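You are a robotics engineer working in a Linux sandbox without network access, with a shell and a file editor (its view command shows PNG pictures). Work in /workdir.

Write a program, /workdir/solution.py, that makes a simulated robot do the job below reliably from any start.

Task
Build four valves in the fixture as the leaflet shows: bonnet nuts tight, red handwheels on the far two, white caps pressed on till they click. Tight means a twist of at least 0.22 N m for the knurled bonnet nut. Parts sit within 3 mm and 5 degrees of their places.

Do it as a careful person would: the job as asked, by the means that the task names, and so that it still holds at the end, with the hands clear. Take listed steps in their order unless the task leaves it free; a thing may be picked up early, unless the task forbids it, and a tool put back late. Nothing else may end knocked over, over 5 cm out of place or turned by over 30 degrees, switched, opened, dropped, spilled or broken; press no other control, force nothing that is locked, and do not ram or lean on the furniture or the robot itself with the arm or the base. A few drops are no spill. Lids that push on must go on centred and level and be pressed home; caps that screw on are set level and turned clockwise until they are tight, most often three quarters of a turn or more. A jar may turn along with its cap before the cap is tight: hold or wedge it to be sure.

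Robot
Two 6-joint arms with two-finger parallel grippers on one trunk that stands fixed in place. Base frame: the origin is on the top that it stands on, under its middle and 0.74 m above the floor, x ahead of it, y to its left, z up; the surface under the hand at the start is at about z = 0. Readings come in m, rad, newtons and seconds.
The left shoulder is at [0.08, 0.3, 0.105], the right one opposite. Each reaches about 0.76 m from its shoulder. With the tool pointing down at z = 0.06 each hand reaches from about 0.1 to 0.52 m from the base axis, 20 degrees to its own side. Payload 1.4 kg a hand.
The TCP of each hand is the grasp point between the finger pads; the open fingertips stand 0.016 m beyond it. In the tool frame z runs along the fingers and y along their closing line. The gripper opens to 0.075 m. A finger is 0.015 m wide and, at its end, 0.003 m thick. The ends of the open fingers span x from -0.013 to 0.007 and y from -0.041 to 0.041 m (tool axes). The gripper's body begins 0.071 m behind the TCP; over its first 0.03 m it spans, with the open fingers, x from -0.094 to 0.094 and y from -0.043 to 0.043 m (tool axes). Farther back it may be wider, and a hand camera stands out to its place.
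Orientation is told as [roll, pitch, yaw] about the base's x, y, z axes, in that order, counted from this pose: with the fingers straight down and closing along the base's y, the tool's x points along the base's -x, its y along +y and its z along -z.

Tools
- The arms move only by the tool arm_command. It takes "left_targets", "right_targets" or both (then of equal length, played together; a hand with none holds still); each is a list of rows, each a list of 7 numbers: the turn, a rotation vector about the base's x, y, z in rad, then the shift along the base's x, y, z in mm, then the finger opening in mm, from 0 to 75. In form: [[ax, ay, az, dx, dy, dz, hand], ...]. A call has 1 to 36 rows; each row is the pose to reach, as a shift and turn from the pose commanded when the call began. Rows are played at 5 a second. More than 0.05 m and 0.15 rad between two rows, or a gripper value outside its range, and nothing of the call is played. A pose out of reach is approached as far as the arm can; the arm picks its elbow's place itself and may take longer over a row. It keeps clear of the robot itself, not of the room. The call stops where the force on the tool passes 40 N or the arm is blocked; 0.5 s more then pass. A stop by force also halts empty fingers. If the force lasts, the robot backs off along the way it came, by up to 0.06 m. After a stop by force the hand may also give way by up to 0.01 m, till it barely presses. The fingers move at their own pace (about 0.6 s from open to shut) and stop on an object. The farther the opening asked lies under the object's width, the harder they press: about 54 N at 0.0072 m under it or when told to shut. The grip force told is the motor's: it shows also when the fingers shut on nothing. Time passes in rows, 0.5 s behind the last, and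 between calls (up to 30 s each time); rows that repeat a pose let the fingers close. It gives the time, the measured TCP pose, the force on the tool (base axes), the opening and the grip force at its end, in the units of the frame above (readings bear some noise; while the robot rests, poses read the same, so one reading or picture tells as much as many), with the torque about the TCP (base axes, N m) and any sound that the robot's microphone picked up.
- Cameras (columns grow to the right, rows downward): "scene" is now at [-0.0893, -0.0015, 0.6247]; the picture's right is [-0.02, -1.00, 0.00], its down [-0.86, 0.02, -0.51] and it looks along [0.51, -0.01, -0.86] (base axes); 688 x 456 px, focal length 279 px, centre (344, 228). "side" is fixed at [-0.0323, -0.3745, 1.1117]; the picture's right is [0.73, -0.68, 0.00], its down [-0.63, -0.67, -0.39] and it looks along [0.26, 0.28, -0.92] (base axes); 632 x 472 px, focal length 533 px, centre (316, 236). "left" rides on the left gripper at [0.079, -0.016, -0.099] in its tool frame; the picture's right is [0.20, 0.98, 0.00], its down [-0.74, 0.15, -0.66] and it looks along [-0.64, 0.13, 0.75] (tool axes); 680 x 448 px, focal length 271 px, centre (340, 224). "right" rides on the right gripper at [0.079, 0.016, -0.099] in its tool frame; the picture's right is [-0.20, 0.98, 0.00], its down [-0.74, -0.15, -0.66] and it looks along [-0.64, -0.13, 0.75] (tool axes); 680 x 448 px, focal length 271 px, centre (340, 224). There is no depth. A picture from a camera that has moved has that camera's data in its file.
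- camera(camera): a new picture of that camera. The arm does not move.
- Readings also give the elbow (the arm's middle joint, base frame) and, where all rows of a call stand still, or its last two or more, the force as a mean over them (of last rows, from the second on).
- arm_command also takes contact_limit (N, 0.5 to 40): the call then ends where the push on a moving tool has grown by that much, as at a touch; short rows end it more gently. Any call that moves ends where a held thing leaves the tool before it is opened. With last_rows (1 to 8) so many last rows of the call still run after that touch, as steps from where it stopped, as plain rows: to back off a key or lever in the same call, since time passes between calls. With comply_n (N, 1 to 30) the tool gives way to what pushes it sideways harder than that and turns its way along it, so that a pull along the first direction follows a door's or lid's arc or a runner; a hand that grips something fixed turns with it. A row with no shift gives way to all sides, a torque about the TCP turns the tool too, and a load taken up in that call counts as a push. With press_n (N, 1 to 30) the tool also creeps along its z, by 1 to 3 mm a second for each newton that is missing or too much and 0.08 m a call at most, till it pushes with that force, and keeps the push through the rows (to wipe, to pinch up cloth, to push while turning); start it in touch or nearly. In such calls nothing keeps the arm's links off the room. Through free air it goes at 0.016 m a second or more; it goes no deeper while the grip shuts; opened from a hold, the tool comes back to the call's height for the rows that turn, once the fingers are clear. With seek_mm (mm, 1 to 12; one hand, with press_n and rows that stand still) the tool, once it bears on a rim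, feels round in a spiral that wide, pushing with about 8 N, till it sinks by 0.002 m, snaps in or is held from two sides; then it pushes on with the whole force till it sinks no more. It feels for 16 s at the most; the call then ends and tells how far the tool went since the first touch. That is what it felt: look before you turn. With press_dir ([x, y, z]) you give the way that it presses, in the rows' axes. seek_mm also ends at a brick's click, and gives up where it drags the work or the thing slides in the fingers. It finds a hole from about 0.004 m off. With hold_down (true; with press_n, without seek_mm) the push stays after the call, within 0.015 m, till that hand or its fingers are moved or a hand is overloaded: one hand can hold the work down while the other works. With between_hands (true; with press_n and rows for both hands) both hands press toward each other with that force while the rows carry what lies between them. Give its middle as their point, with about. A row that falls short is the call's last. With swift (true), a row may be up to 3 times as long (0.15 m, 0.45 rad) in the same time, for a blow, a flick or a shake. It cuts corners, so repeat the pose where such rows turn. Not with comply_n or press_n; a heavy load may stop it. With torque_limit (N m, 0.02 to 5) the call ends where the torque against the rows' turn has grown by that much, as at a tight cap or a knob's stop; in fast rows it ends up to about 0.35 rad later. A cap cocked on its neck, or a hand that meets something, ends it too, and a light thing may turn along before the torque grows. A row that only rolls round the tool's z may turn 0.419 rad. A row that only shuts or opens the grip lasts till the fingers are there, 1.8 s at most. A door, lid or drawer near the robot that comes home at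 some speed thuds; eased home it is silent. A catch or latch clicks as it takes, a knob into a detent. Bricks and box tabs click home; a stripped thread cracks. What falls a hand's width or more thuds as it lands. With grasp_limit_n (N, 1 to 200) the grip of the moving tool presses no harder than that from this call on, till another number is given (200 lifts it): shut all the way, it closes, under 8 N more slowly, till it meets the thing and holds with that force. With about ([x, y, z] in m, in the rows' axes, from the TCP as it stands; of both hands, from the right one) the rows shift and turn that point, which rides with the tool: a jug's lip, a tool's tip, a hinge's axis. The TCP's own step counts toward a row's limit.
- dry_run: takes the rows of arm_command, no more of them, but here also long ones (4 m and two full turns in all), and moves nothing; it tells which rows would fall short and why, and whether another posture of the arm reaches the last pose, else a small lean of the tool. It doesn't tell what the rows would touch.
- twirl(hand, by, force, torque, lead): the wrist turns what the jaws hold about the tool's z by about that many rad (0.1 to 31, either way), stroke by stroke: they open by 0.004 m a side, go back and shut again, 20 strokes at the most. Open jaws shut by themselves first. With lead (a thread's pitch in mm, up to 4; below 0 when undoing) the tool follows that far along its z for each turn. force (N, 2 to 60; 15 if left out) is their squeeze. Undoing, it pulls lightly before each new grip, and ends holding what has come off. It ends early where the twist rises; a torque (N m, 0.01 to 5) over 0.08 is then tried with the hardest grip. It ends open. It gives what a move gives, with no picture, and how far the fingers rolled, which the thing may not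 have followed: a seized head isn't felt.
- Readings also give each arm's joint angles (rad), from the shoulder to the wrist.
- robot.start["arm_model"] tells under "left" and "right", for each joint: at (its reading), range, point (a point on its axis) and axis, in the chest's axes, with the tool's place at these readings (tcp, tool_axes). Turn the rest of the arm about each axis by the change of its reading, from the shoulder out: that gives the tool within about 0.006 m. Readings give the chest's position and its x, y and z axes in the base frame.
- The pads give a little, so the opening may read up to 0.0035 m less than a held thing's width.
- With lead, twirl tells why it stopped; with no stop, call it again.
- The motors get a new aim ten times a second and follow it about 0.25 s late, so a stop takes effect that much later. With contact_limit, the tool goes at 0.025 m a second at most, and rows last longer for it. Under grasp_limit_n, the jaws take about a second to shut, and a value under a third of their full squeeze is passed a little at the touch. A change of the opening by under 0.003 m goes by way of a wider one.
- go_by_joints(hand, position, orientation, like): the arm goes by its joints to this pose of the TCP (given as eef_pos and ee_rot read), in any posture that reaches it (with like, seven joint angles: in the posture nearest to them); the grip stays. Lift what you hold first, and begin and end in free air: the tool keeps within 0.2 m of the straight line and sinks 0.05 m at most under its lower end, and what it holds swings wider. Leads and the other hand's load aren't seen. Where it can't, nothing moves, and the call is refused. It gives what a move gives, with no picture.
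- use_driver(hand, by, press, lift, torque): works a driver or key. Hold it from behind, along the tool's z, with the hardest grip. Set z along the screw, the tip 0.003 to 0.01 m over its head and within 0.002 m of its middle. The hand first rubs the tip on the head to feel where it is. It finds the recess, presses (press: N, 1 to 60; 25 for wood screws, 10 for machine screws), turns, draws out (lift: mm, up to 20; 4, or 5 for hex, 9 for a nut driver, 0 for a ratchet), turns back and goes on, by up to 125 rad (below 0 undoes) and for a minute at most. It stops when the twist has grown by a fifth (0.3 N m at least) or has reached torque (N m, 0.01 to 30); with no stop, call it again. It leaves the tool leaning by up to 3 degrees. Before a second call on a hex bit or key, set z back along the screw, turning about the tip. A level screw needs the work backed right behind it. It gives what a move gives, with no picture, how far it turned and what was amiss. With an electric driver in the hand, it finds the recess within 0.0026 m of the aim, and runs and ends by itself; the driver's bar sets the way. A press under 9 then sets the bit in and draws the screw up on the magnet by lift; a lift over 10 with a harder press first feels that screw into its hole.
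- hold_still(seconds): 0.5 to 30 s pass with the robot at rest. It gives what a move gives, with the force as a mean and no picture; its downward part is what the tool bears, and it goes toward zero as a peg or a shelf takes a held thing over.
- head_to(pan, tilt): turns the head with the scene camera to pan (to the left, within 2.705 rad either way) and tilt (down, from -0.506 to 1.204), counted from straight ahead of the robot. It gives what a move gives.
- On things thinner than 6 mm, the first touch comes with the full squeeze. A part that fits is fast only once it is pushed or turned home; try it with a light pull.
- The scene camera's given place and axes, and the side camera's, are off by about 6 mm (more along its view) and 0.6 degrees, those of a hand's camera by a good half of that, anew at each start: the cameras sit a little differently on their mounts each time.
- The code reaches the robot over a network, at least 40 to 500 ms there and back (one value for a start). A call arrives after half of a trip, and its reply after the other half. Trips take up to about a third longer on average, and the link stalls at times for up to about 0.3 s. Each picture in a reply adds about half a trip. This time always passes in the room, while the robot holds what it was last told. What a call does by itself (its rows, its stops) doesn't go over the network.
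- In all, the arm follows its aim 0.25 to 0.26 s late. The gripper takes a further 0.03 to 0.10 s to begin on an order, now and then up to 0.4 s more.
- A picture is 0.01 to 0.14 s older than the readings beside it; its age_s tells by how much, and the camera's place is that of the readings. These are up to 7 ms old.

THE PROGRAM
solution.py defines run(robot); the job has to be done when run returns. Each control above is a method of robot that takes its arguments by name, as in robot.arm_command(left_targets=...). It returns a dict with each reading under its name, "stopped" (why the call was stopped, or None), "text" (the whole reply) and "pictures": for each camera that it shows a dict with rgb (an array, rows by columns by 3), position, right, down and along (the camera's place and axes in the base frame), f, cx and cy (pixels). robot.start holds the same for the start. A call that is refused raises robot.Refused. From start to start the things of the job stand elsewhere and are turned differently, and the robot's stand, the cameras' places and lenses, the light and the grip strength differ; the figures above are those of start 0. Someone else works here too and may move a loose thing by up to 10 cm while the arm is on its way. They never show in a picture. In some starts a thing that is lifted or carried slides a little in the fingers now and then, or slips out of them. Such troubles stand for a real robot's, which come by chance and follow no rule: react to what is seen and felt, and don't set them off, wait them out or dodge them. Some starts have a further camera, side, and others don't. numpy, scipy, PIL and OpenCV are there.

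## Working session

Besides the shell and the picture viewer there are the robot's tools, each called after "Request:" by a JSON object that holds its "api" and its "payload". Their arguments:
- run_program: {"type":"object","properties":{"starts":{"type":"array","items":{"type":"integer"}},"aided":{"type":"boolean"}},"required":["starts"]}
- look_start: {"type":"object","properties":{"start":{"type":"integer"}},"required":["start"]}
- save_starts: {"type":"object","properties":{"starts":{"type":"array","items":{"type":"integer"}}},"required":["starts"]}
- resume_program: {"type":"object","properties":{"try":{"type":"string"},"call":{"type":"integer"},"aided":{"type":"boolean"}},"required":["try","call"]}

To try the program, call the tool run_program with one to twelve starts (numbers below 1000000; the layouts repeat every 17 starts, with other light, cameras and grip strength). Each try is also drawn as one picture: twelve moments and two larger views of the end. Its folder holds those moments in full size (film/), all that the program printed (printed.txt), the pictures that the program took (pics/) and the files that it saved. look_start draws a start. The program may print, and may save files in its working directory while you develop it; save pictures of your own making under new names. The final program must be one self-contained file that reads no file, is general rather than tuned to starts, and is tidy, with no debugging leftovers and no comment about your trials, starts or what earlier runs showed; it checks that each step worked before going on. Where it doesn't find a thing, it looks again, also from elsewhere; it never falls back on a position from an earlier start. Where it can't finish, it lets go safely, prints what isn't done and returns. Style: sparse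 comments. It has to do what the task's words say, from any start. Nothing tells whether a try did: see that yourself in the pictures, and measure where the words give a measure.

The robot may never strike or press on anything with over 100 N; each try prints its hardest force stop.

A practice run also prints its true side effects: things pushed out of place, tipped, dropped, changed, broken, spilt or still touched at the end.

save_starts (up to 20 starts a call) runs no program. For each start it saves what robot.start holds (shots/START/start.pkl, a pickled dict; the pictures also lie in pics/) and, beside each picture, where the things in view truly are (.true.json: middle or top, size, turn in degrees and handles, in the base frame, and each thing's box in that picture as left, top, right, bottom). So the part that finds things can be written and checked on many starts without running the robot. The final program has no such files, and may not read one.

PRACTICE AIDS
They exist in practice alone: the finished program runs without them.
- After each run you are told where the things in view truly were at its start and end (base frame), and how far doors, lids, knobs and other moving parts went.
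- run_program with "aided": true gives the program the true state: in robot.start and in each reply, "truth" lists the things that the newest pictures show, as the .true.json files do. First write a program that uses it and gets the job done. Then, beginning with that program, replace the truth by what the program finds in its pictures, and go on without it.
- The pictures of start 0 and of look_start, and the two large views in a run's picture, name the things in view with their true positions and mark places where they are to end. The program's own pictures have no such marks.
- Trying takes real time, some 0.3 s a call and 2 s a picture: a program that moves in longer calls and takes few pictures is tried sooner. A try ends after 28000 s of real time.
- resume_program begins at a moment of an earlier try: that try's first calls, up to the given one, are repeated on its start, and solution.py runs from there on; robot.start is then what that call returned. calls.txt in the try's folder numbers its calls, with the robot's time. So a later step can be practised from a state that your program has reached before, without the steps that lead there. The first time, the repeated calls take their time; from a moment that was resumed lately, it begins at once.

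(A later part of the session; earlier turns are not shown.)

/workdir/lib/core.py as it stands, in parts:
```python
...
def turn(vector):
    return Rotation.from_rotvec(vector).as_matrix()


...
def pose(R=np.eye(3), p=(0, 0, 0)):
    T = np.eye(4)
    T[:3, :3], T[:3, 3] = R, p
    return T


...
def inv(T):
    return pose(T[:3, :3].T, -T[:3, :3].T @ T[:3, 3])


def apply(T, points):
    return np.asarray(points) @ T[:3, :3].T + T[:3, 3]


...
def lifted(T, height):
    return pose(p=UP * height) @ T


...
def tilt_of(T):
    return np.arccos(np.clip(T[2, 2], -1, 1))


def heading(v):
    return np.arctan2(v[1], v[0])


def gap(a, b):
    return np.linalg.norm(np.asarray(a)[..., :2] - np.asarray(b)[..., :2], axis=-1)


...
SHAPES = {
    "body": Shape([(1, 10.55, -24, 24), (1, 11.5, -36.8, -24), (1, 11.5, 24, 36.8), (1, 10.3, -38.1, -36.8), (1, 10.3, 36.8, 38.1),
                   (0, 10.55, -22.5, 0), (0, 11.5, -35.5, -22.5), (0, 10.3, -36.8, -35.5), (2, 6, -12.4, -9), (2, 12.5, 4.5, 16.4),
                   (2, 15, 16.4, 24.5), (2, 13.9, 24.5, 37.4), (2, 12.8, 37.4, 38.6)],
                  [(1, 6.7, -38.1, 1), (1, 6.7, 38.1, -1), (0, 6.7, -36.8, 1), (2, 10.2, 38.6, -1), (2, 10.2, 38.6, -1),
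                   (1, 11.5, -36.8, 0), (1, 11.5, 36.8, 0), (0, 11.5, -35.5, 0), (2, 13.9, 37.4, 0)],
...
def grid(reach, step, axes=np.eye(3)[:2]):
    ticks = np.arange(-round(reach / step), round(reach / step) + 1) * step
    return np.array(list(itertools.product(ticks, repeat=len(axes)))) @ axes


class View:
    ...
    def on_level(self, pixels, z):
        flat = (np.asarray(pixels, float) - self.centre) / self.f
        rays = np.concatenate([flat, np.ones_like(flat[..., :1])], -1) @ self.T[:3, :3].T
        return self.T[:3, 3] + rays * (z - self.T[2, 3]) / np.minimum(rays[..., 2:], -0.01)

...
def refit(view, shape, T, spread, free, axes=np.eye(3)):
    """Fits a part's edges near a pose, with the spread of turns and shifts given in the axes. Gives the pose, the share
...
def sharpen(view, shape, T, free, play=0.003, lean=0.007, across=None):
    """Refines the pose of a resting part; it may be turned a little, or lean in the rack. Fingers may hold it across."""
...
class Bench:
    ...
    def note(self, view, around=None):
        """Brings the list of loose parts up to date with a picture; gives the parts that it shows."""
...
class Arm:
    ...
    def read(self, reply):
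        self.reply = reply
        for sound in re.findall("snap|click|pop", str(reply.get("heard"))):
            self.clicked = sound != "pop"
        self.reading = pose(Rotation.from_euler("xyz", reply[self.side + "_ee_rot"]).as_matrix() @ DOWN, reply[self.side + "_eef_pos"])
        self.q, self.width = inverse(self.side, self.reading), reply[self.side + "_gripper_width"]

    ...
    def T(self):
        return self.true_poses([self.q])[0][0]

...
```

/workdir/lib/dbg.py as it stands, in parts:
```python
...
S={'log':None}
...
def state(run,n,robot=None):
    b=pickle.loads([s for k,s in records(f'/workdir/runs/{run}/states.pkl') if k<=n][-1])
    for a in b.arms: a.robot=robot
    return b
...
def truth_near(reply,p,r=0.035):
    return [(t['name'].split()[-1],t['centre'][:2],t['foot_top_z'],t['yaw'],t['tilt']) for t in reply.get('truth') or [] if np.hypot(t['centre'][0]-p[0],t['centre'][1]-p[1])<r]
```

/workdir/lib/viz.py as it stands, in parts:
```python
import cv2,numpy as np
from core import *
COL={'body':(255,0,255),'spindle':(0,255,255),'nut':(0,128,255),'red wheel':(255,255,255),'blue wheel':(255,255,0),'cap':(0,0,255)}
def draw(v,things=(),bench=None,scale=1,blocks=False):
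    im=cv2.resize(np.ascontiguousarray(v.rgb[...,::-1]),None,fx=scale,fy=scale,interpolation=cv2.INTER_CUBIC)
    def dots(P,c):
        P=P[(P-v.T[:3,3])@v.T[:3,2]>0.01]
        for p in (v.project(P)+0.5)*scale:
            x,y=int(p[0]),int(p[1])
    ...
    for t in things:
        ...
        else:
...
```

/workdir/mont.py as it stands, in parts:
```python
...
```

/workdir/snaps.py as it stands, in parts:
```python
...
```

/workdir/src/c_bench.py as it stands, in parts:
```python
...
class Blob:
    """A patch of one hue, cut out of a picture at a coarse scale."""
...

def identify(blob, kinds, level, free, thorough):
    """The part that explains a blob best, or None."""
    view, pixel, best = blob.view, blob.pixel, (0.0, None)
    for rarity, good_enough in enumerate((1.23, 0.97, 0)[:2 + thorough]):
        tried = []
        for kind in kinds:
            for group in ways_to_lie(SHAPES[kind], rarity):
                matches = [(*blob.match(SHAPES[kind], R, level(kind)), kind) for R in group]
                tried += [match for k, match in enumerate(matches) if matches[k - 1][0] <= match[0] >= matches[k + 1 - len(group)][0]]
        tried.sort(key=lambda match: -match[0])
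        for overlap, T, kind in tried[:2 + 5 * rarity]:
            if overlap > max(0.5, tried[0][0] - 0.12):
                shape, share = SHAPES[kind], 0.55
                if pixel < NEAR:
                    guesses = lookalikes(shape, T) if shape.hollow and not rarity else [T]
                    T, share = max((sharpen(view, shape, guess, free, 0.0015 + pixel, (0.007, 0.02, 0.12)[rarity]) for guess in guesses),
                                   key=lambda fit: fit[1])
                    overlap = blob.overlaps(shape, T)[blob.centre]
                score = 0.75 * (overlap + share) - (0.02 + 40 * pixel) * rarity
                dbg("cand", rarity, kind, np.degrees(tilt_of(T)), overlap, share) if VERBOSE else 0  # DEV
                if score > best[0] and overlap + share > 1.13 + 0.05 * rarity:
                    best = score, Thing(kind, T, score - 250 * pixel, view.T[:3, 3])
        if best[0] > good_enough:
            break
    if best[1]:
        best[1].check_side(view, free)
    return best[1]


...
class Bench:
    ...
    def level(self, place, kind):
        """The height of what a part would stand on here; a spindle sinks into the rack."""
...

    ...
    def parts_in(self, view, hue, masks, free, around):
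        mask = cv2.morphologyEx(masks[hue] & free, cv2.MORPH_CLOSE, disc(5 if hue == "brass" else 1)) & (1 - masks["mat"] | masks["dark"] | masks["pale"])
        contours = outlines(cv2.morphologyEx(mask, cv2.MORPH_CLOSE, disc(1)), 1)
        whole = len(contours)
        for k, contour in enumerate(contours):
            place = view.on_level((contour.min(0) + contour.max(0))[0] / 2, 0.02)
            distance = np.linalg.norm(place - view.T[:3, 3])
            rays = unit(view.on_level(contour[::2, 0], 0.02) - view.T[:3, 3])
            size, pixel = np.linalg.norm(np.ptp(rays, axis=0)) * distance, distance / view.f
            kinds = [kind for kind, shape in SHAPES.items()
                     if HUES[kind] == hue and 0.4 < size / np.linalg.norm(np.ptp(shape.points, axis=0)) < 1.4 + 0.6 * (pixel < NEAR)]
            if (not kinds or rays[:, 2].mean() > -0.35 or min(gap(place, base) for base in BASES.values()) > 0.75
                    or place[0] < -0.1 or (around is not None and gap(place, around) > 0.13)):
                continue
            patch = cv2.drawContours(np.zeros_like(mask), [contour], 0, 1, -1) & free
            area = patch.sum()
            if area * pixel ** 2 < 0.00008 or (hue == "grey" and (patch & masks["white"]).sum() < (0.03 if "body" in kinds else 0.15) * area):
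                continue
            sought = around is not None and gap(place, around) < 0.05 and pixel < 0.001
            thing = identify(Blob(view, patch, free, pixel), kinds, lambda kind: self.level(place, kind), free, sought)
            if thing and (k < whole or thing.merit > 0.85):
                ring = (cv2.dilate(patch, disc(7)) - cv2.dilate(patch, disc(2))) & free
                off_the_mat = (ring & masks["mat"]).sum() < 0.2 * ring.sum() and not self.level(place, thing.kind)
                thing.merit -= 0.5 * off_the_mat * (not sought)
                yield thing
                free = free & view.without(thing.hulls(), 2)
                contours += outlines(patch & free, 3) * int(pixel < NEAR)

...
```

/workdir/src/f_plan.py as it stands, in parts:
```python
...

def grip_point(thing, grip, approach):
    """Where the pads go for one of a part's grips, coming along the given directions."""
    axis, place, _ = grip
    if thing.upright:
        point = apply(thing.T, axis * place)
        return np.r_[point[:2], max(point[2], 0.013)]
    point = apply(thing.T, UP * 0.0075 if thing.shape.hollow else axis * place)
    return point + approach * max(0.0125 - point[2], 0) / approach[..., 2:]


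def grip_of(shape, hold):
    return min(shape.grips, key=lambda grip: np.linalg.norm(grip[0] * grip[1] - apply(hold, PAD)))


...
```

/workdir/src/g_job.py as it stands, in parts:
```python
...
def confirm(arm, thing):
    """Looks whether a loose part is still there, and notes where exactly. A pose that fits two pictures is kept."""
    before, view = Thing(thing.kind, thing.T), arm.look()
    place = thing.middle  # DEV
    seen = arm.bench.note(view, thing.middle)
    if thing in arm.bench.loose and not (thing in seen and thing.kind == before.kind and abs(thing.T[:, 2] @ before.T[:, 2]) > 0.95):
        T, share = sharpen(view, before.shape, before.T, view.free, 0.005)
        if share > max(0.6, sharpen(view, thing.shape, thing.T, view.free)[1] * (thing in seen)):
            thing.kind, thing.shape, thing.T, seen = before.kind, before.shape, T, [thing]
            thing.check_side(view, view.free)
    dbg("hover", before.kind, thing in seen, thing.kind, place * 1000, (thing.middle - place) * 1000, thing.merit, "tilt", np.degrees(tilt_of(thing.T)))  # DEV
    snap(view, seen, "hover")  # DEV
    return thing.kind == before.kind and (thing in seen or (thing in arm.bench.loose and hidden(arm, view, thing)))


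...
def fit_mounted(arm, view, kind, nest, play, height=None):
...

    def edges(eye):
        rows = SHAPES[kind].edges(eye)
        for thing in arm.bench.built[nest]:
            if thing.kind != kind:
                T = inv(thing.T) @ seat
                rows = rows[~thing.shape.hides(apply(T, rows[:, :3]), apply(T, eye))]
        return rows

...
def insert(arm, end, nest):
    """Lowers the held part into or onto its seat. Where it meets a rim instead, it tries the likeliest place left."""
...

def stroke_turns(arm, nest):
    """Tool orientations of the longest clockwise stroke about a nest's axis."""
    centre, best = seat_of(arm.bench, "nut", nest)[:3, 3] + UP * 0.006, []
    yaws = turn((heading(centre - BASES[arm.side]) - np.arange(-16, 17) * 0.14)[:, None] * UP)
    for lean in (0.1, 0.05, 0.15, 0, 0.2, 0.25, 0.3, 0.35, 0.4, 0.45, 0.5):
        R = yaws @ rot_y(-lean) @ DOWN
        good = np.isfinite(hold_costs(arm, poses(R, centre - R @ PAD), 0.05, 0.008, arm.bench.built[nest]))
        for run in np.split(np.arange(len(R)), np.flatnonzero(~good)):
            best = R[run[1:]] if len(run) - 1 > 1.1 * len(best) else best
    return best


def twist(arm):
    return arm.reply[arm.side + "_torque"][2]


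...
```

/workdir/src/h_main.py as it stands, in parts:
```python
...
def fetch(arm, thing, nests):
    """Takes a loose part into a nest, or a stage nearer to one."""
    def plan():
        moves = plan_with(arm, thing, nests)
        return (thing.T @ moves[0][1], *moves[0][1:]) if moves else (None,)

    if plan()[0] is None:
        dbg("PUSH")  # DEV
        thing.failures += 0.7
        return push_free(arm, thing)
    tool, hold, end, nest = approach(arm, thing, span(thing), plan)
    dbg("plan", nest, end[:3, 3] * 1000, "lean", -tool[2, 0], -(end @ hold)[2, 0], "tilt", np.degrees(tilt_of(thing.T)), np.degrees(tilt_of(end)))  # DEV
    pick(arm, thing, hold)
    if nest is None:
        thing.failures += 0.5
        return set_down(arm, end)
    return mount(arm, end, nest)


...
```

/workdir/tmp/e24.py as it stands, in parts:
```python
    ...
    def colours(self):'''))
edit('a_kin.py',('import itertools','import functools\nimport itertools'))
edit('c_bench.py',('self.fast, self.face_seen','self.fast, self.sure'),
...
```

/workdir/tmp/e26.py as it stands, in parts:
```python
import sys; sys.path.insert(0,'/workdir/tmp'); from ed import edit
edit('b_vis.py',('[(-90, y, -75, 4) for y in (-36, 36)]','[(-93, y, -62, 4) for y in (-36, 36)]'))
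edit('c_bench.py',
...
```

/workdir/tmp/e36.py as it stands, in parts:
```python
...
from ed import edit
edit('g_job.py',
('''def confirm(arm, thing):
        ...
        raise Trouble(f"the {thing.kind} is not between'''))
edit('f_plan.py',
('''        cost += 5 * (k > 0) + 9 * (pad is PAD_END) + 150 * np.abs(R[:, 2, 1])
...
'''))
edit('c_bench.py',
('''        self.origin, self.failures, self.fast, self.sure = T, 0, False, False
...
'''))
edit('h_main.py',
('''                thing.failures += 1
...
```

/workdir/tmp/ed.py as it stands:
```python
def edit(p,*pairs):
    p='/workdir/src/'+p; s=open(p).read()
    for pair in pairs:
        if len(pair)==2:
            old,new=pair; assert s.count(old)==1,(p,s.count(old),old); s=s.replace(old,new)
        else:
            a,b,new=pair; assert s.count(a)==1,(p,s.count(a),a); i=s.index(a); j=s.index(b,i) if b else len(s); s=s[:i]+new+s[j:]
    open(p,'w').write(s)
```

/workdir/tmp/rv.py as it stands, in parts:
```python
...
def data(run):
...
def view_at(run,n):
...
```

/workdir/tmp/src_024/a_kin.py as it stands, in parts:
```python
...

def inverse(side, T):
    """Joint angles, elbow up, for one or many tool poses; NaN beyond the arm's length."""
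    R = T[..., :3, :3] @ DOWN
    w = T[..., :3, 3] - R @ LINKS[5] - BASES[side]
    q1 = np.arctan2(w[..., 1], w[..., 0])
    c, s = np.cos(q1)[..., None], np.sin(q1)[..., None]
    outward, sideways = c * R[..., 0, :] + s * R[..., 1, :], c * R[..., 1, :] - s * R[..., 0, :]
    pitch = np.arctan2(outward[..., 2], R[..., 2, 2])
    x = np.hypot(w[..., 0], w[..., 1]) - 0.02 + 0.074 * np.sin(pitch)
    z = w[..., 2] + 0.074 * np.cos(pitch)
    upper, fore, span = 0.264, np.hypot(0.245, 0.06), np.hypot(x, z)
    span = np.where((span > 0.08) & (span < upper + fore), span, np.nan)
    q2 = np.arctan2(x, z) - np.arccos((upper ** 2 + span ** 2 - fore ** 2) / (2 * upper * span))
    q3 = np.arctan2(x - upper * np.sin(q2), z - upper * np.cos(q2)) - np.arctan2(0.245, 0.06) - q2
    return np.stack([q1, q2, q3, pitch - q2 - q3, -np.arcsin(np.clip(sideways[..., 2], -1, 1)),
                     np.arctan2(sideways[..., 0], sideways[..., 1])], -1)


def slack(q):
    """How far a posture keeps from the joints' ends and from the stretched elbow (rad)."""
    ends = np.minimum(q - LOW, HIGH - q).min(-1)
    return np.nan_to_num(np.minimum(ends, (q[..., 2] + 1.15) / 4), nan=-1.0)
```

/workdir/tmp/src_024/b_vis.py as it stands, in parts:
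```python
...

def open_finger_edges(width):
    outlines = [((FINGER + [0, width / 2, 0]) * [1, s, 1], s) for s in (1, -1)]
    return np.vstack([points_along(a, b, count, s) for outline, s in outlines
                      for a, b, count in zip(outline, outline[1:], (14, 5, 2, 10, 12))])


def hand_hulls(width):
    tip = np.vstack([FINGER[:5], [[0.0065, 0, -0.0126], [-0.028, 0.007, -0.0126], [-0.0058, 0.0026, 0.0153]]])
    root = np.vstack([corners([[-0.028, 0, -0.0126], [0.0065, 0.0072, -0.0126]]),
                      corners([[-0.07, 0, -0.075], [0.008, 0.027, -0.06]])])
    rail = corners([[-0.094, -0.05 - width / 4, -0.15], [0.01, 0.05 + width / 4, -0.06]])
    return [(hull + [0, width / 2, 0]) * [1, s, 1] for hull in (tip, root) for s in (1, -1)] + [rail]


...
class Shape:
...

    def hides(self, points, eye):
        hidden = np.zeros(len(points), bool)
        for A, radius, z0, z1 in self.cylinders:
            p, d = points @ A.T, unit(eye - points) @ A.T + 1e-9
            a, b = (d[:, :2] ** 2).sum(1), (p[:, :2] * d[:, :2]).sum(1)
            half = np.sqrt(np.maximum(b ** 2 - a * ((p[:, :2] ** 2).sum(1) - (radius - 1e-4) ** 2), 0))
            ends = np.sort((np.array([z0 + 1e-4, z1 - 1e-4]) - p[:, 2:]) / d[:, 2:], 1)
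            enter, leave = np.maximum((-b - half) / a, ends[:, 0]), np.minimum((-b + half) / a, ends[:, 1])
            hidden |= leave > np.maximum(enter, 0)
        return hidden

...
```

```bash
cd /workdir && for s in 67 1019 1002 1007 1015 1011 1018; do echo == $s; grep -B4 -A3 -E "TROUBLE" runs/025_start$s/trace.txt | cut -c1-170; done | head -150
```

```text
== 67
268 hover spindle True spindle [415.0 27.5 33.9] [5.3 1.2 -2.2] 0.82 tilt 0.21
269 plan 0 [364.1 -98.2 43.3] lean 0.20 0.19 tilt 0.21 0.00
271 close look [6.1 1.2 0.1] -0.28 0.42
276 grip 0.00 [0.1 3.3 -0.2] [0.73 0.93 -0.80 -0.39 0.06 0.04]
276 TROUBLE the fingers did not close on the spindle
283 FETCH right spindle [408.9 25.8 37.8]
285 hover spindle True spindle [408.9 25.8 37.8] [0.96 -0.39 -0.31] 1.04 tilt 0.22
286 plan 0 [364.1 -98.2 43.3] lean 0.20 0.19 tilt 0.22 0.00
--
671 sight [-0.14 0.80 0.21]
671 mounted blue wheel 3 [-1.20 -0.03 -0.26] 0.00 0.86 82
671 FETCH right blue wheel [67.8 -802.2 22.0]
673 hover blue wheel False blue wheel [67.8 -802.2 22.0] [0.00 0.00 0.00] 0.61 tilt 89.87
673 TROUBLE the part is not where it was seen
680 FETCH right blue wheel [584.7 -589.0 7.0]
682 hover blue wheel True blue wheel [584.7 -589.0 7.0] [4.5 -0.8 2.0] 1.23 tilt 0.29
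683 plan None [140.0 0.0 0.0] lean 0.56 0.55 tilt 0.29 0.00
== 1019
288 sight [0.64 -0.97 0.49]
288 mounted spindle 1 [0.03 -0.74 -0.34] 0.00 0.83 110
288 FETCH right spindle [421.5 36.3 38.6]
291 hover spindle True spindle [421.5 36.3 38.6] [-3.4 -2.2 -8.0] 0.84 tilt 147.42
291 TROUBLE no way to get at the spindle
298 FETCH right spindle [420.4 32.6 35.7]
300 hover spindle True spindle [420.4 32.6 35.7] [8.0 -0.5 -1.4] 0.88 tilt 7.43
301 plan 0 [371.0 -89.5 43.3] lean 0.20 0.32 tilt 7.43 0.00
--
799 sight [0.36 0.21 0.13]
799 mounted blue wheel 3 [-0.03 0.18 -0.30] 0.00 0.87 75
799 FETCH right blue wheel [71.6 -801.6 22.0]
801 hover blue wheel False blue wheel [71.6 -801.6 22.0] [0.00 0.00 0.00] 0.72 tilt 89.78
801 TROUBLE the part is not where it was seen
809 FETCH right blue wheel [590.0 -581.3 7.0]
811 hover blue wheel True blue wheel [590.0 -581.3 7.0] [5.9 -0.5 1.4] 1.14 tilt 0.32
812 plan None [140.0 0.0 0.0] lean 0.56 0.55 tilt 0.32 0.00
== 1002
358 FETCH right nut [280.4 -493.8 8.8]
360 hover nut True nut [280.4 -493.8 8.8] [0.50 -1.88 0.76] 1.16 tilt 0.12
361 plan 2 [271.5 -97.1 63.0] lean 0.20 0.19 tilt 0.12 0.00
363 close look [-0.84 -0.14 0.03] 0.51 0.00
363 TROUBLE the nut is not between the fingers
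369 FETCH right nut [283.8 -411.4 9.5]
371 hover nut True nut [283.8 -411.4 9.5] [0.90 -0.11 -0.54] 1.10 tilt 0.07
372    >> dry_run ['every row is in reach']
== 1007
229 close look [-0.43 0.06 0.29] 1.26 0.84
231 grip 11.60 [0.05 -0.77 -1.97] [0.28 0.42 0.07 -0.65 -0.05 -0.27]
232 held [0.30 0.01 0.35] 0.97 0.00 0.63
234    >> arm_command ['stopped in row 10 (left hand): the held thing left the tool; the commanded pose is now the measured one']
234 TROUBLE the spindle slipped out of the fingers
240 FETCH left spindle [190.2 318.7 32.5]
242    >> dry_run ['every row is in reach']
244 hover spindle True spindle [190.2 318.7 32.5] [0.66 -0.81 -0.78] 1.05 tilt 0.17
== 1015
282 hover spindle True spindle [571.8 283.3 32.4] [-1.79 0.42 1.30] 1.08 tilt 0.06
283 plan 1 [363.8 2.8 43.3] lean 0.29 0.29 tilt 0.06 0.00
285 close look [0.68 0.88 0.56] 2.18 0.84
290 grip 24.50 [-2.8 -0.3 -8.1] [-0.03 0.93 -0.75 -0.45 -0.07 -0.13]
290 TROUBLE the fingers did not close on the spindle
297 FETCH left spindle [571.0 284.6 33.9]
299 hover spindle True spindle [571.0 284.6 33.9] [-1.18 -1.74 -1.06] 1.06 tilt 0.22
300 plan 1 [363.8 2.8 43.3] lean 0.29 0.29 tilt 0.22 0.00
== 1011
301 plan 2 [264.9 196.1 63.0] lean 0.20 0.19 tilt 0.04 0.00
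303 close look [-0.58 -0.57 1.04] 0.12 0.70
305 grip 35.80 [-0.70 1.05 -0.17] [-1.14 -0.25 0.88 -0.73 0.17 0.87]
306 held [0.75 -0.35 -0.54] -0.60 0.00 0.77
307 TROUBLE the nut slipped out of the fingers
310    >> dry_run ['every row is in reach']
313 FETCH left nut [272.3 -91.4 9.2]
315 hover nut True nut [272.3 -91.4 9.2] [4.7 2.4 -0.0] 1.12 tilt 0.13
--
451 aligned 21 [-3.8 2.0 0.0] [-3.5 1.9 13.2]
452 sink 16.08 [1.2 -0.4 -5.1] [1.90 -1.40 2.60] [-0.50 0.23 -0.00]
453 sink 15.80 [0.46 -0.88 -0.28] [1.7 0.0 4.7] [-0.50 0.23 -0.00]
453 sunk [-1.3 0.4 8.0] [-2.0 1.5 8.2]
454 TROUBLE the nut does not go into its seat
457    >> dry_run ['every row is in reach']
459 hold 0.55 0.68  [0.05 -0.07 -0.09] [0.00 -0.01 -0.00]
461 sink 8.22 [0.5 -0.9 -5.7] [0.20 -1.10 0.60] [-0.17 0.50 -0.00]
== 1018
109 sight [0.39 -0.16 0.85]
109 mounted body 2 [-0.21 0.18 -1.40] 0.00 0.54 173
109 FETCH right body [380.4 -521.7 22.9]
112 hover body False body [380.4 -521.7 22.9] [0.00 0.00 0.00] 0.85 tilt 0.13
112 TROUBLE the part is not where it was seen
119 FETCH right body [314.8 -570.4 25.6]
122 hover body True body [314.8 -570.4 25.6] [1.76 1.27 -1.64] 0.96 tilt 0.45
123 plan 1 [364.2 -210.0 26.6] lean 0.20 0.20 tilt 0.45 0.00
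```

```bash
cd /workdir && python3 snaps.py 025_start67 2 1 all 268-276 673 && cp tmp/m.png tmp/m1.png; python3 snaps.py 025_start1019 2 1 all 289-303; cd tmp; python3 -c "
import cv2,numpy as np
a=cv2.imread('m1.png');b=cv2.imread('m.png');cv2.imwrite('m.png',np.vstack([a,b[:896]]))"
```

```text
(no output)
```

View /workdir/tmp/m.png

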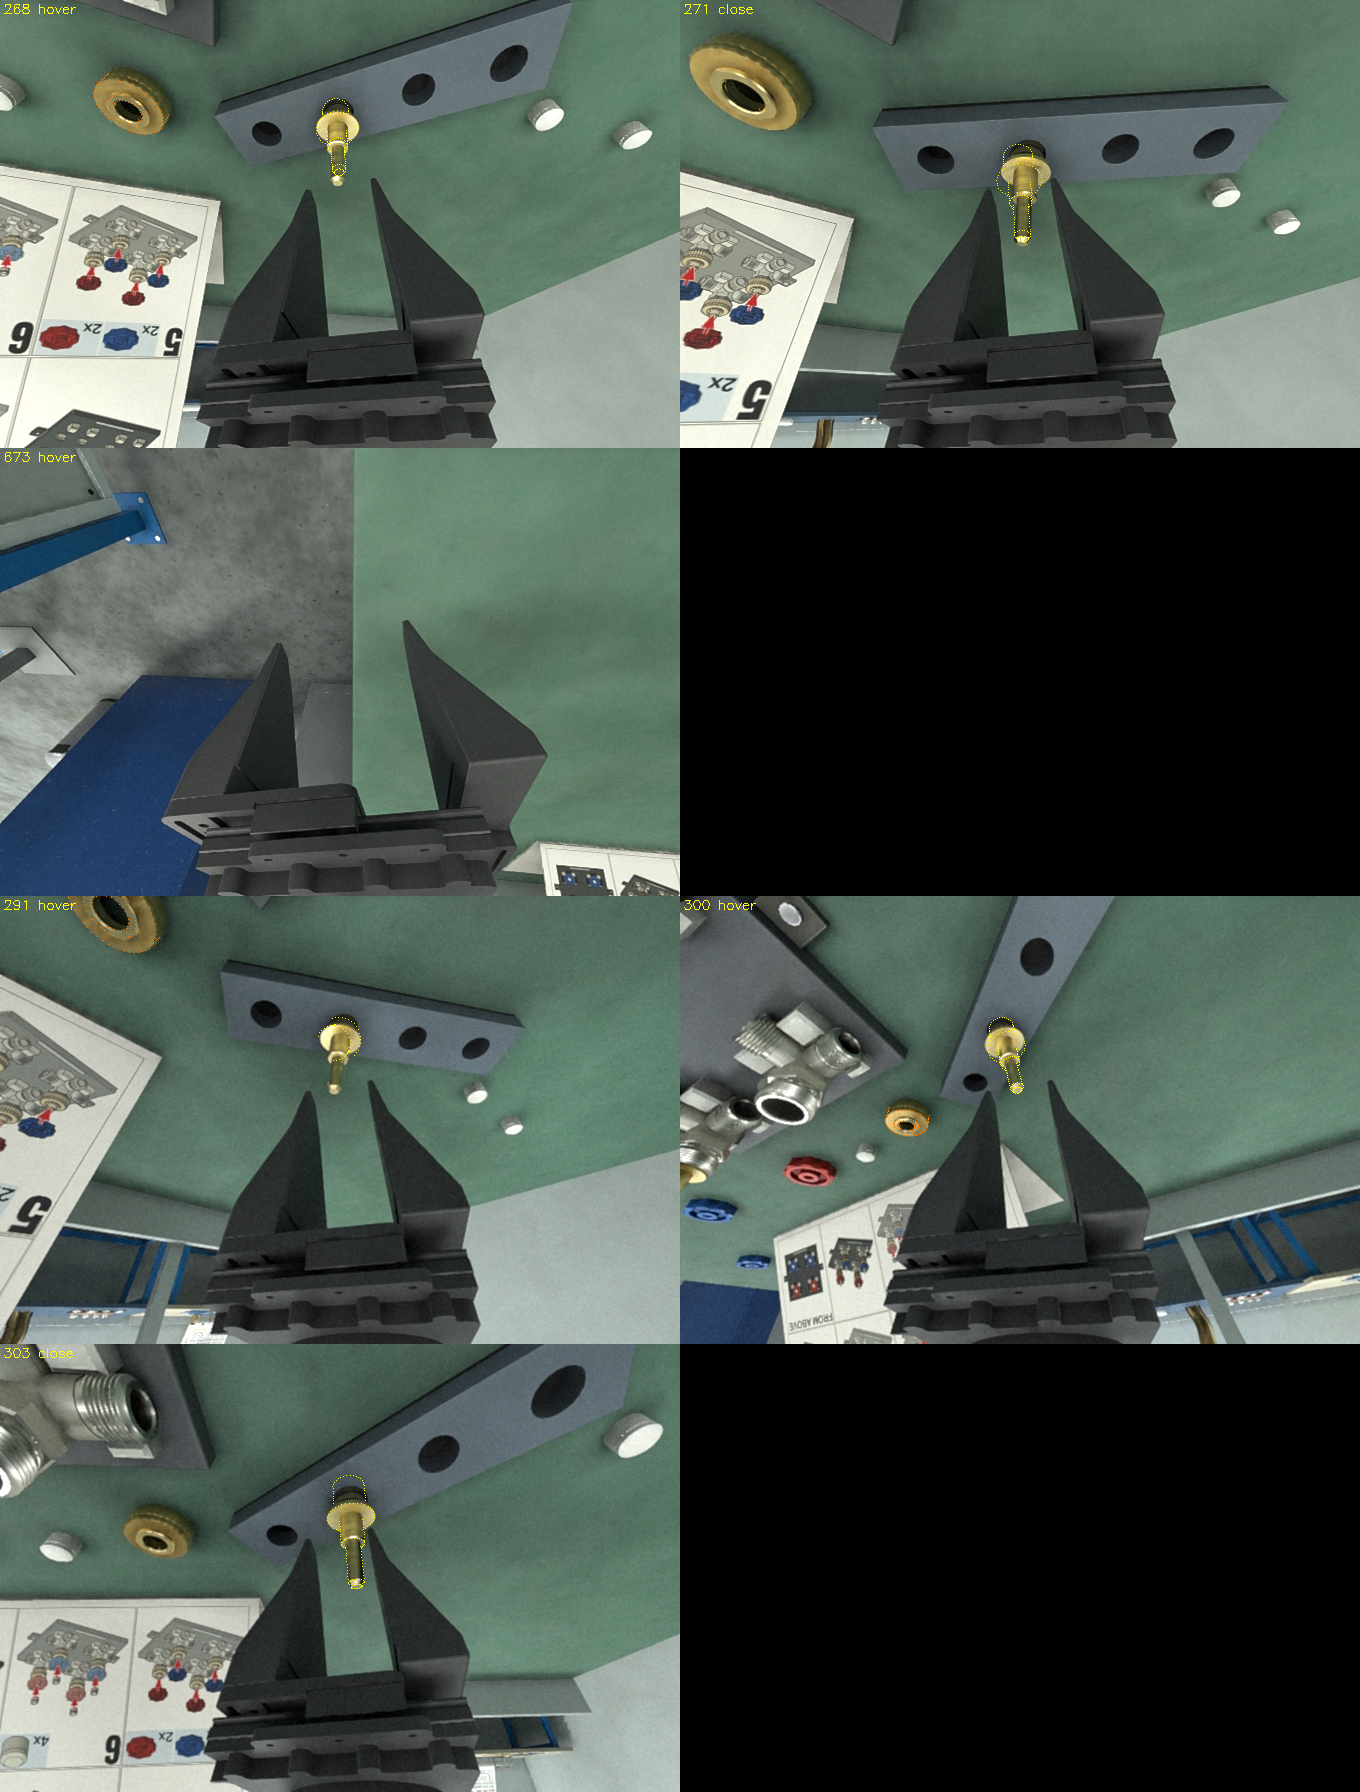

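```bash
cd /workdir/tmp && cat > y3.py <<'EOF'
from rv import *
import glob,os
for r in sorted(glob.glob('/workdir/runs/02[35]_start*')):
    run=os.path.basename(r)
    b=state(run,100)
    print(run,int(run.split('start')[1])%17,None if b.rack is None else (b.rack[:2,3],round(np.degrees(heading(b.rack[:,0])))), None if b.leaflet is None else b.leaflet[:2,3], [apply(inv(b.rack),t.T[:3,3]) for t in b.loose if b.rack is not None and t.kind=='spindle' and gap(t.middle,b.rack[:3,3])<0.06])
EOF
python3 y3.py; cat rv.py
```

```text
023_start51 0 (array([0.365, 0.215]), 90) [ 0.6   -0.074] [array([0.016, 0.053, 0.   ])]
023_start52 1 (array([0.317, 0.368]), 90) [0.553 0.082] []
023_start53 2 (array([0.365, 0.323]), 90) [ 0.566 -0.012] []
023_start55 4 (array([0.347, 0.512]), 90) [0.555 0.223] []
023_start58 7 (array([0.263, 0.407]), 90) [0.465 0.046] []
023_start60 9 (array([0.356, 0.02 ]), 90) [ 0.606 -0.218] []
023_start61 10 (array([0.356, 0.014]), -90) [ 0.597 -0.242] []
023_start62 11 (array([0.35 , 0.299]), -90) [0.558 0.009] []
023_start65 14 (array([0.365, 0.356]), 90) [0.591 0.189] []
023_start67 16 (array([0.389, 0.044]), -54) [ 0.534 -0.251] [array([0.029, 0.   , 0.006])]
023_start73 5 (array([0.356, 0.314]), 90) [ 0.518 -0.039] []
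023_start78 10 (array([0.362, 0.017]), 90) [ 0.601 -0.241] []
025_start1002 16 (array([0.395, 0.044]), -54) [ 0.54  -0.258] [array([0.028, 0.004, 0.003])]
025_start1003 0 (array([0.359, 0.218]), 90) [ 0.585 -0.07 ] [array([0.018, 0.054, 0.001]), array([-0.012, -0.053,  0.   ])]
025_start1004 1 (array([0.314, 0.362]), 90) [0.548 0.077] []
025_start1005 2 (array([0.359, 0.308]), 90) [ 0.559 -0.023] []
025_start1006 3 (array([0.353, 0.299]), 90) [0.57  0.035] []
025_start1007 4 (array([0.347, 0.5  ]), 90) [0.553 0.211] []
025_start1009 6 (array([0.365, 0.32 ]), 90) [0.579 0.029] []
025_start1011 8 (array([0.347, 0.401]), -90) [0.569 0.147] []
025_start1015 12 (array([0.359, 0.32 ]), 90) [0.586 0.037] []
025_start1018 15 (array([0.356, 0.113]), 90) [ 0.539 -0.105] []
025_start1019 16 (array([0.398, 0.053]), -54) [ 0.544 -0.246] [array([0.029, 0.004, 0.007])]
025_start67 16 (array([0.389, 0.044]), -54) [ 0.535 -0.254] [array([0.028, 0.006, 0.002])]
# helpers: view(run,n) -> bench, arm, view as at call n
import os; os.environ['OPENBLAS_NUM_THREADS']='1'
import sys; sys.path[:0]=['/workdir/lib','/workdir']
from dbg import *
import core
from core import *
from viz import draw
from mont import mont
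_C={}
def data(run):
    if run not in _C:
        _C.clear(); _C[run]=(load(run),records(f'/workdir/runs/{run}/snaps.pkl'),records(f'/workdir/runs/{run}/states.pkl'))
    return _C[run]
def view_at(run,n):
    L,R,St=data(run); b=pickle.loads([s for k,s in St if k<n][-1] if St[0][0]<n else St[0][1])
    for a in b.arms:
        a.read(next(L[k][2] for k in range(n,-1,-1) if 'left_eef_pos' in L[k][2]))
    cam=L[n][1]['camera']; v=View(L[n][2]['pictures'][cam])
    if cam=='scene': return b,None,v
    a=b.arms[cam=='right']
    v.T=a.mount; v.free=v.without(hand_hulls(a.width),2); v.T=a.T@a.mount
    for k,tag,T,things in R:
        if k==n: a.drift=T@inv(v.T)@a.drift; v.T=T; break
    return b,a,v
```

```bash
cd /workdir/tmp && cat > y4.py <<'EOF'
from rv import *
core.VERBOSE=True; S["echo"]=1
for run,n in (('025_start67',268),('025_start1019',291)):
    b,a,v=view_at(run,n)
    t=[t for t in b.loose if t.kind=='spindle'][0]
    print(run,truth_near(data(run)[0][n][2],t.middle), t.T[:3,3],np.degrees(tilt_of(t.T)))
    seen=b.note(v,t.middle)
    print([(s.kind,s.T[:3,3],np.degrees(tilt_of(s.T)),s.merit) for s in seen])
    hole=apply(b.rack,[0.027,0.003,0.005])
    for vec in grid(0.14,0.14):
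        T,share,w=refit(v,t.shape,pose(turn(vec),hole),[0.05,0.05,0.07,0.003,0.003,0.0025],v.free)
        print(vec,T[:3,3],T[:3,2],'%.2f %.0f'%(share,w))
b,a,v=view_at('025_start67',271)
T0=[r for r in data('025_start67')[1] if r[0]==268][0][3]
T0=[T for k,T in T0 if k=='spindle'][0]
print(T0[:3,3])
T,share=sharpen(v,SHAPES['spindle'],lifted(T0,0.002),v.free); print(T[:3,3],T[:3,2],share)
EOF
python3 y4.py; grep -A12 "^283" ../runs/025_start67/trace.txt | cut -c1-150
```

```text
025_start67 [('spindle', [0.42, 0.029], [0.002, 0.071], 88.0, 12)] [0.41  0.025 0.002] 10.10300072721454
cand 0 spindle 0.21 0.81 0.52
cand 0 nut 0.03 0.55 0.45
cand 1 nut 88.84 0.69 0.45
cand 1 nut 90.28 0.67 0.36
cand 1 spindle 102.92 0.71 0.46
cand 1 nut 90.15 0.65 0.40
cand 1 spindle 77.29 0.75 0.56
cand 1 nut 90.06 0.65 0.36
cand 1 spindle 77.93 0.63 0.35
cand 0 nut 0.10 0.94 0.73
[('spindle', array([ 0.42 ,  0.029, -0.   ]), np.float64(0.20760413629232943), np.float64(0.8171796793698293)), ('nut', array([ 0.45 , -0.096,  0.   ]), np.float64(0.09753026700741015), np.float64(1.0524745400603468))]
[-0.14 -0.14  0.  ] [0.403 0.017 0.003] [-0.131  0.179  0.975] 0.36 -27
[-0.14  0.    0.  ] [0.409 0.02  0.005] [0.022 0.13  0.991] 0.38 -26
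[-0.14  0.14  0.  ] [0.414 0.025 0.006] [0.094 0.108 0.99 ] 0.35 -32
[ 0.   -0.14  0.  ] [0.414 0.025 0.009] [-0.214 -0.049  0.976] 0.48 -10
[0. 0. 0.] [0.413 0.028 0.007] [-0.03  -0.067  0.997] 0.58 4
[0.   0.14 0.  ] [0.413 0.028 0.005] [ 0.125 -0.006  0.992] 0.69 23
[ 0.14 -0.14  0.  ] [0.414 0.031 0.008] [-0.181 -0.179  0.967] 0.57 3
[0.14 0.   0.  ] [0.414 0.029 0.007] [-0.046 -0.092  0.995] 0.57 3
[0.14 0.14 0.  ] [0.412 0.03  0.006] [ 0.102 -0.122  0.987] 0.40 -23
025_start1019 [('spindle', [0.42, 0.029], [0.002, 0.071], 88.0, 12)] [0.419 0.031 0.007] 10.102602948211613
cand 0 spindle 0.14 0.70 0.39
cand 0 nut 179.98 0.60 0.37
cand 1 spindle 102.57 0.68 0.49
cand 1 nut 89.84 0.56 0.50
cand 1 nut 89.69 0.70 0.38
cand 1 nut 89.93 0.67 0.42
cand 1 spindle 77.29 0.71 0.54
cand 1 nut 89.69 0.64 0.38
cand 1 spindle 77.95 0.63 0.41
cand 2 spindle 147.42 0.73 0.78
cand 2 spindle 22.11 0.78 0.54
cand 2 spindle 136.56 0.68 0.65
cand 2 spindle 42.77 0.70 0.43
cand 2 spindle 112.72 0.58 0.56
cand 2 nut 95.61 0.60 0.59
cand 2 nut 130.72 0.70 0.43
cand 2 nut 67.00 0.69 0.42
cand 2 nut 88.62 0.69 0.36
cand 2 nut 109.37 0.70 0.48
cand 2 nut 65.27 0.66 0.49
cand 2 nut 109.08 0.69 0.43
cand 0 nut 0.04 0.73 0.77
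cand 1 nut 89.82 0.68 0.24
cand 1 nut 90.16 0.68 0.19
cand 1 nut 90.30 0.60 0.46
cand 1 nut 89.84 0.62 0.39
cand 1 nut 89.92 0.70 0.29
cand 1 nut 89.73 0.67 0.42
cand 1 spindle 78.48 0.00 0.36
[('spindle', array([0.411, 0.018, 0.057]), np.float64(147.4163603670747), np.float64(0.8428104632002651)), ('nut', array([ 0.455, -0.087, -0.   ]), np.float64(0.043064594030799486), np.float64(0.9464444693668297))]
[-0.14 -0.14  0.  ] [0.42  0.039 0.007] [-0.173  0.079  0.982] 0.29 -35
[-0.14  0.    0.  ] [0.421 0.035 0.005] [0.004 0.064 0.998] 0.42 -20
[-0.14  0.14  0.  ] [0.417 0.032 0.004] [0.146 0.162 0.976] 0.43 -20
[ 0.   -0.14  0.  ] [0.421 0.033 0.006] [-0.156 -0.035  0.987] 0.31 -35
[0. 0. 0.] [0.42  0.037 0.006] [ 0.006 -0.058  0.998] 0.48 -11
[0.   0.14 0.  ] [0.417 0.037 0.005] [ 0.135 -0.025  0.991] 0.72 28
[ 0.14 -0.14  0.  ] [0.421 0.035 0.006] [-0.173 -0.182  0.968] 0.53 -2
[0.14 0.   0.  ] [0.421 0.04  0.007] [-0.03  -0.174  0.984] 0.54 -2
[0.14 0.14 0.  ] [0.419 0.041 0.007] [ 0.08  -0.186  0.979] 0.45 -15
[ 0.42   0.029 -0.   ]
[0.424 0.029 0.001] [-0.001 -0.004  1.   ] 0.4339622641509434
283 FETCH right spindle [408.9 25.8 37.8]
285 hover spindle True spindle [408.9 25.8 37.8] [0.96 -0.39 -0.31] 1.04 tilt 0.22
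286 plan 0 [364.1 -98.2 43.3] lean 0.20 0.19 tilt 0.22 0.00
288 close look [0.66 0.19 0.15] 5.59 0.81
291 grip 11.60 [0.41 0.23 -1.88] [0.75 0.85 -0.68 -0.41 0.05 0.03]
292 held [0.22 -0.06 -0.69] 4.92 0.00 0.64
295 sight [-1.35 1.29 -0.60]
295 hold 0.81 0.85  [-0.52 0.16 0.15] [-0.00 -0.01 0.00]
295 mounted body 0 [-0.73 -0.00 0.03] 0.00 0.69 194
296 aligned 0 [0.00 0.00 0.00] [-0.3 0.0 25.9]
297 sink 24.19 [0.8 0.3 -9.7] [1.00 1.70 1.70] [-0.20 -0.15 -0.00]
298 sink 14.57 [-0.4 -0.0 -9.6] [2.10 1.70 -1.10] [-0.20 -0.15 -0.00]
299 sink 7.05 [0.4 -0.1 -7.5] [3.6 3.2 3.2] [-0.20 -0.15 -0.00]
```

```bash
cd /workdir && cat > tmp/e37.py <<'EOF'
import sys; sys.path.insert(0,'/workdir/tmp')
from ed import edit
edit('c_bench.py',
('''            place = view.on_level((contour.min(0) + contour.max(0))[0] / 2, 0.02)
''','''            place, stem = (view.on_level((contour.min(0) + contour.max(0))[0] / 2, z) for z in (0.02, 0.038))
'''),
('''            thing = identify(Blob(view, patch, free, pixel), kinds, lambda kind: self.level(place, kind), free, sought)
''','''            levels = {kind: self.level(stem if kind == "spindle" else place, kind) for kind in kinds}
            thing = identify(Blob(view, patch, free, pixel), levels, free, sought)
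'''),
('''and not self.level(place, thing.kind)
''','''and not levels[thing.kind]
'''),
('''def identify(blob, kinds, level, free, thorough):
    """The part that explains a blob best, or None."""''','''def identify(blob, levels, free, thorough):
    """Of some kinds of part, each on its level, the one that explains a blob best, or None."""'''),
('''        for kind in kinds:
            for group''','''        for kind, level in levels.items():
            for group'''),
('R, level(kind)), kind)','R, level), kind)'))
edit('g_job.py',('before.T[:, 2]) > 0.95','before.T[:, 2]) > 0.99'))
EOF
python3 tmp/e37.py && python3 build.py && cd tmp && python3 y4.py | grep -v "^\[[ -]*0"
```

```text
025_start67 [('spindle', [0.42, 0.029], [0.002, 0.071], 88.0, 12)] [0.41  0.025 0.002] 10.10300072721454
cand 0 spindle 8.20 0.82 0.64
cand 1 nut 88.84 0.69 0.45
cand 1 nut 90.28 0.67 0.36
cand 1 nut 90.15 0.65 0.40
cand 1 spindle 103.14 0.72 0.48
cand 1 nut 90.06 0.65 0.36
cand 1 spindle 78.18 0.73 0.51
cand 1 spindle 77.66 0.63 0.40
cand 0 nut 0.10 0.94 0.73
[('spindle', array([0.417, 0.03 , 0.003]), np.float64(8.197554864467214), np.float64(0.9081817963139328)), ('nut', array([ 0.45 , -0.096,  0.   ]), np.float64(0.09753026700741015), np.float64(1.0524745400603468))]
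025_start1019 [('spindle', [0.42, 0.029], [0.002, 0.071], 88.0, 12)] [0.419 0.031 0.007] 10.102602948211613
cand 0 spindle 8.34 0.81 0.64
cand 0 nut 179.98 0.60 0.37
cand 1 nut 89.84 0.56 0.50
cand 1 nut 89.69 0.70 0.38
cand 1 spindle 102.99 0.69 0.52
cand 1 nut 89.93 0.67 0.42
cand 1 spindle 78.20 0.70 0.50
cand 1 nut 89.69 0.64 0.38
cand 1 spindle 77.96 0.62 0.39
cand 0 nut 0.04 0.73 0.77
cand 1 nut 89.82 0.68 0.24
cand 1 nut 90.16 0.68 0.19
cand 1 nut 90.30 0.60 0.46
cand 1 nut 89.84 0.62 0.39
cand 1 nut 89.92 0.70 0.29
cand 1 nut 89.73 0.67 0.42
cand 1 spindle 78.48 0.00 0.36
[('spindle', array([0.421, 0.041, 0.003]), np.float64(8.343140012166083), np.float64(0.9004360045024833)), ('nut', array([ 0.455, -0.087, -0.   ]), np.float64(0.043064594030799486), np.float64(0.9464444693668297))]
```

```bash
cd /workdir && cat > tmp/e38.py <<'EOF'
import sys,re; sys.path.insert(0,'/workdir/tmp')
def rename(file,start,end,old,new):
    p='/workdir/src/'+file; s=open(p).read()
    a=s.index(start); b=s.index(end,a) if end else len(s)
    s=s[:a]+re.sub(r'\b'+old+r'\b',new,s[a:b])+s[b:]; open(p,'w').write(s)
rename('a_kin.py','def inverse','def slack','span','reach')
rename('b_vis.py','def open_finger_edges','def hand_hulls','outlines','fingers')
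rename('b_vis.py','    def hides','    def edges','hidden','behind')
rename('f_plan.py','def grip_point','def grip_of','approach','directions')
rename('g_job.py','def stroke_turns','def twist','run','stretch')
p='/workdir/src/g_job.py'; s=open(p).read(); s=s.replace('twist(arm)','felt_twist(arm)'); open(p,'w').write(s)
from ed import edit
edit('h_main.py',("    tool, hold, end, nest = approach","    _, hold, end, nest = approach"),('"lean", -tool[2, 0],','"lean", -(thing.T @ hold)[2, 0],'))
EOF
python3 tmp/e38.py && python3 build.py final && python3 tmp/lint.py && awk 'length>128 {print FILENAME": "$0}' src/*.py | grep -v "# DEV"
```

```text
unused top run
unused local fit_mount eye
1859 lines; longest [135, 137, 137, 137, 137, 138, 139, 139, 139, 142, 144, 154] over130 29
src/b_vis.py:                                                ((*b, z0), (*b, z1), 2, face, following), ((*b, z1), (*b, z0), 2, following, face)):
src/b_vis.py:             nearest = np.minimum(nearest, np.hypot(np.maximum(out, 0), np.maximum(over, 0)) + np.minimum(np.maximum(out, over), 0))
src/b_vis.py: PIPE = Shape([(0, 10.55, 14, 23), (0, 11.5, 23, 36.2), (0, 10.3, 36.2, 37.5)], [(0, 6.7, 37.5, -1), (0, 11.5, 36.2, 0)], [(0, 30, 23)], [])
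src/b_vis.py:     "body": Shape([(1, 10.55, -24, 24), (1, 11.5, -36.8, -24), (1, 11.5, 24, 36.8), (1, 10.3, -38.1, -36.8), (1, 10.3, 36.8, 38.1),
src/b_vis.py:                    (0, 10.55, -22.5, 0), (0, 11.5, -35.5, -22.5), (0, 10.3, -36.8, -35.5), (2, 6, -12.4, -9), (2, 12.5, 4.5, 16.4),
src/c_bench.py:     return [YAWS[:1 if shape.round and not tilt else None] @ tipped(tilt, side) for tilt, side in ([(0, 0)], shape.falls, leaning)[rarity]]
src/c_bench.py:     return list(cv2.findContours(cv2.morphologyEx(mask, cv2.MORPH_OPEN, disc(radius)), cv2.RETR_EXTERNAL, cv2.CHAIN_APPROX_NONE)[0])
src/c_bench.py:         self.mask, self.free = (cv2.warpAffine(m.astype(np.float32), warp, (size * self.scale).astype(int)) for m in (mask, free))
src/c_bench.py:         """How well the part's outline matches the blob under each shift. In a near picture the blob may hold other parts too."""
src/c_bench.py:         _, overlap, _, best = cv2.minMaxLoc(self.overlaps(shape, shape.resting(R, self.view.on_level(self.middle, height), level)))
src/c_bench.py:         drawn, clear = view.cover([apply(side, PIPE.points)]), free & view.without(others + [apply(T, np.vstack(shape.hulls[8:]))], 2)
src/c_bench.py:     """0 if a flat part shows the face, hollow or closed, that its pose turns to the camera, 1 if the other; None if in doubt."""
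src/c_bench.py:     rings = [view.project(apply(T, shape.circle(np.eye(3), r, face if expected else shape.top - face, 0, 24)[:, :3])) for r in radii]
src/c_bench.py:                 tried += [match for k, match in enumerate(matches) if matches[k - 1][0] <= match[0] >= matches[k + 1 - len(group)][0]]
src/c_bench.py:                     T, share = max((sharpen(view, shape, guess, free, 0.0015 + pixel, (0.007, 0.02, 0.12)[rarity]) for guess in guesses),
src/c_bench.py:         for contour in sorted(cv2.findContours(white, cv2.RETR_EXTERNAL, cv2.CHAIN_APPROX_SIMPLE)[0], key=cv2.contourArea)[:-4:-1]:
src/c_bench.py:         mask = cv2.morphologyEx(masks[hue] & free, cv2.MORPH_CLOSE, disc(5 if hue == "brass" else 1)) & (1 - masks["mat"] | masks["dark"] | masks["pale"])
src/c_bench.py:                      if HUES[kind] == hue and 0.4 < size / np.linalg.norm(np.ptp(shape.points, axis=0)) < 1.4 + 0.6 * (pixel < NEAR)]
src/c_bench.py:             if area * pixel ** 2 < 0.00008 or (hue == "grey" and (patch & masks["white"]).sum() < (0.03 if "body" in kinds else 0.15) * area):
src/c_bench.py:             if HUES[old.kind] == HUES[new.kind] and not neighbours and gap(old.middle, new.middle) < (0.04 if in_line else 0.008) + radius:
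src/d_arm.py:         self.reading = pose(Rotation.from_euler("xyz", reply[self.side + "_ee_rot"]).as_matrix() @ DOWN, reply[self.side + "_eef_pos"])
src/d_arm.py:         tries = [(leans[0], 0.008)] * (not rough) + [(lean, 0.04) for lean in leans[:7]] + [(1.7 * lean, 0.08) for lean in leans] * rough
src/d_arm.py:             steps = max(np.linalg.norm(T[:3, 3] - last[:3, 3]) / 0.048, np.linalg.norm(turn_of(T[:3, :3] @ last[:3, :3].T)) / 0.145)
src/d_arm.py:         for a, b, radius in arm_rods(self.other.joint_places(self.other.rest)) + arm_rods(joints[:, None])[:2] + [self.bench.post()]:
src/d_arm.py:         rows = np.r_[0, np.cumsum(np.max([shifts / stride, turns / 0.14, np.abs(np.diff(fine, axis=0)).max(1) / 0.2], 0) + 1e-9)]
src/f_plan.py:     for (k, grip), pad in itertools.product(enumerate(thing.shape.grips[:1 if thing.upright else None]), [PAD, PAD_END][:1 + cramped]):
src/f_plan.py:         cost += 5 * (k > 0) + 9 * (pad is PAD_END) + 150 * np.abs(R[:, 2, 1]) + sum(3 * (R[:, :, 0] @ way > 0.95) for way in thing.tried)
src/f_plan.py:     handy = (np.abs(tools[:, 2, 0] + 0.2) < 0.27) & (np.abs(tools[:, 2, 1]) < 0.11) & (gap(tools[:, :3, 3], BASES[arm.side]) < 0.52)
src/f_plan.py:     ways = [(cost + extra, hold, R) for cost, hold in zip(costs[:120], holds) for R, extra in stages(thing, hold) if R[2] @ hold[:3, 2] < -0.45]
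src/f_plan.py:     ends = poses(R, np.c_[-(R @ shape.middle)[:, :2], np.repeat([-(shape.points @ way[2][2]).min() for way in ways], len(YAWS))])
src/f_plan.py:     return sorted((move for move in moves if np.isfinite(move[0])), key=lambda move: move[0]) or relay(arm, thing, costs, holds, nests[0])
src/f_plan.py:             first = centre + UP * 0.012 + way * (((apply(thing.T, thing.shape.points) - centre) @ way).min() - 0.012) - R @ PAD_END
src/g_job.py:     if thing in arm.bench.loose and not (thing in seen and thing.kind == before.kind and abs(thing.T[:, 2] @ before.T[:, 2]) > 0.99):
src/g_job.py:     T, share = max((sharpen(view, thing.shape, thing.T, view.free, 0.0015, lean, way) for way in (across, None)), key=lambda fit: fit[1])
```

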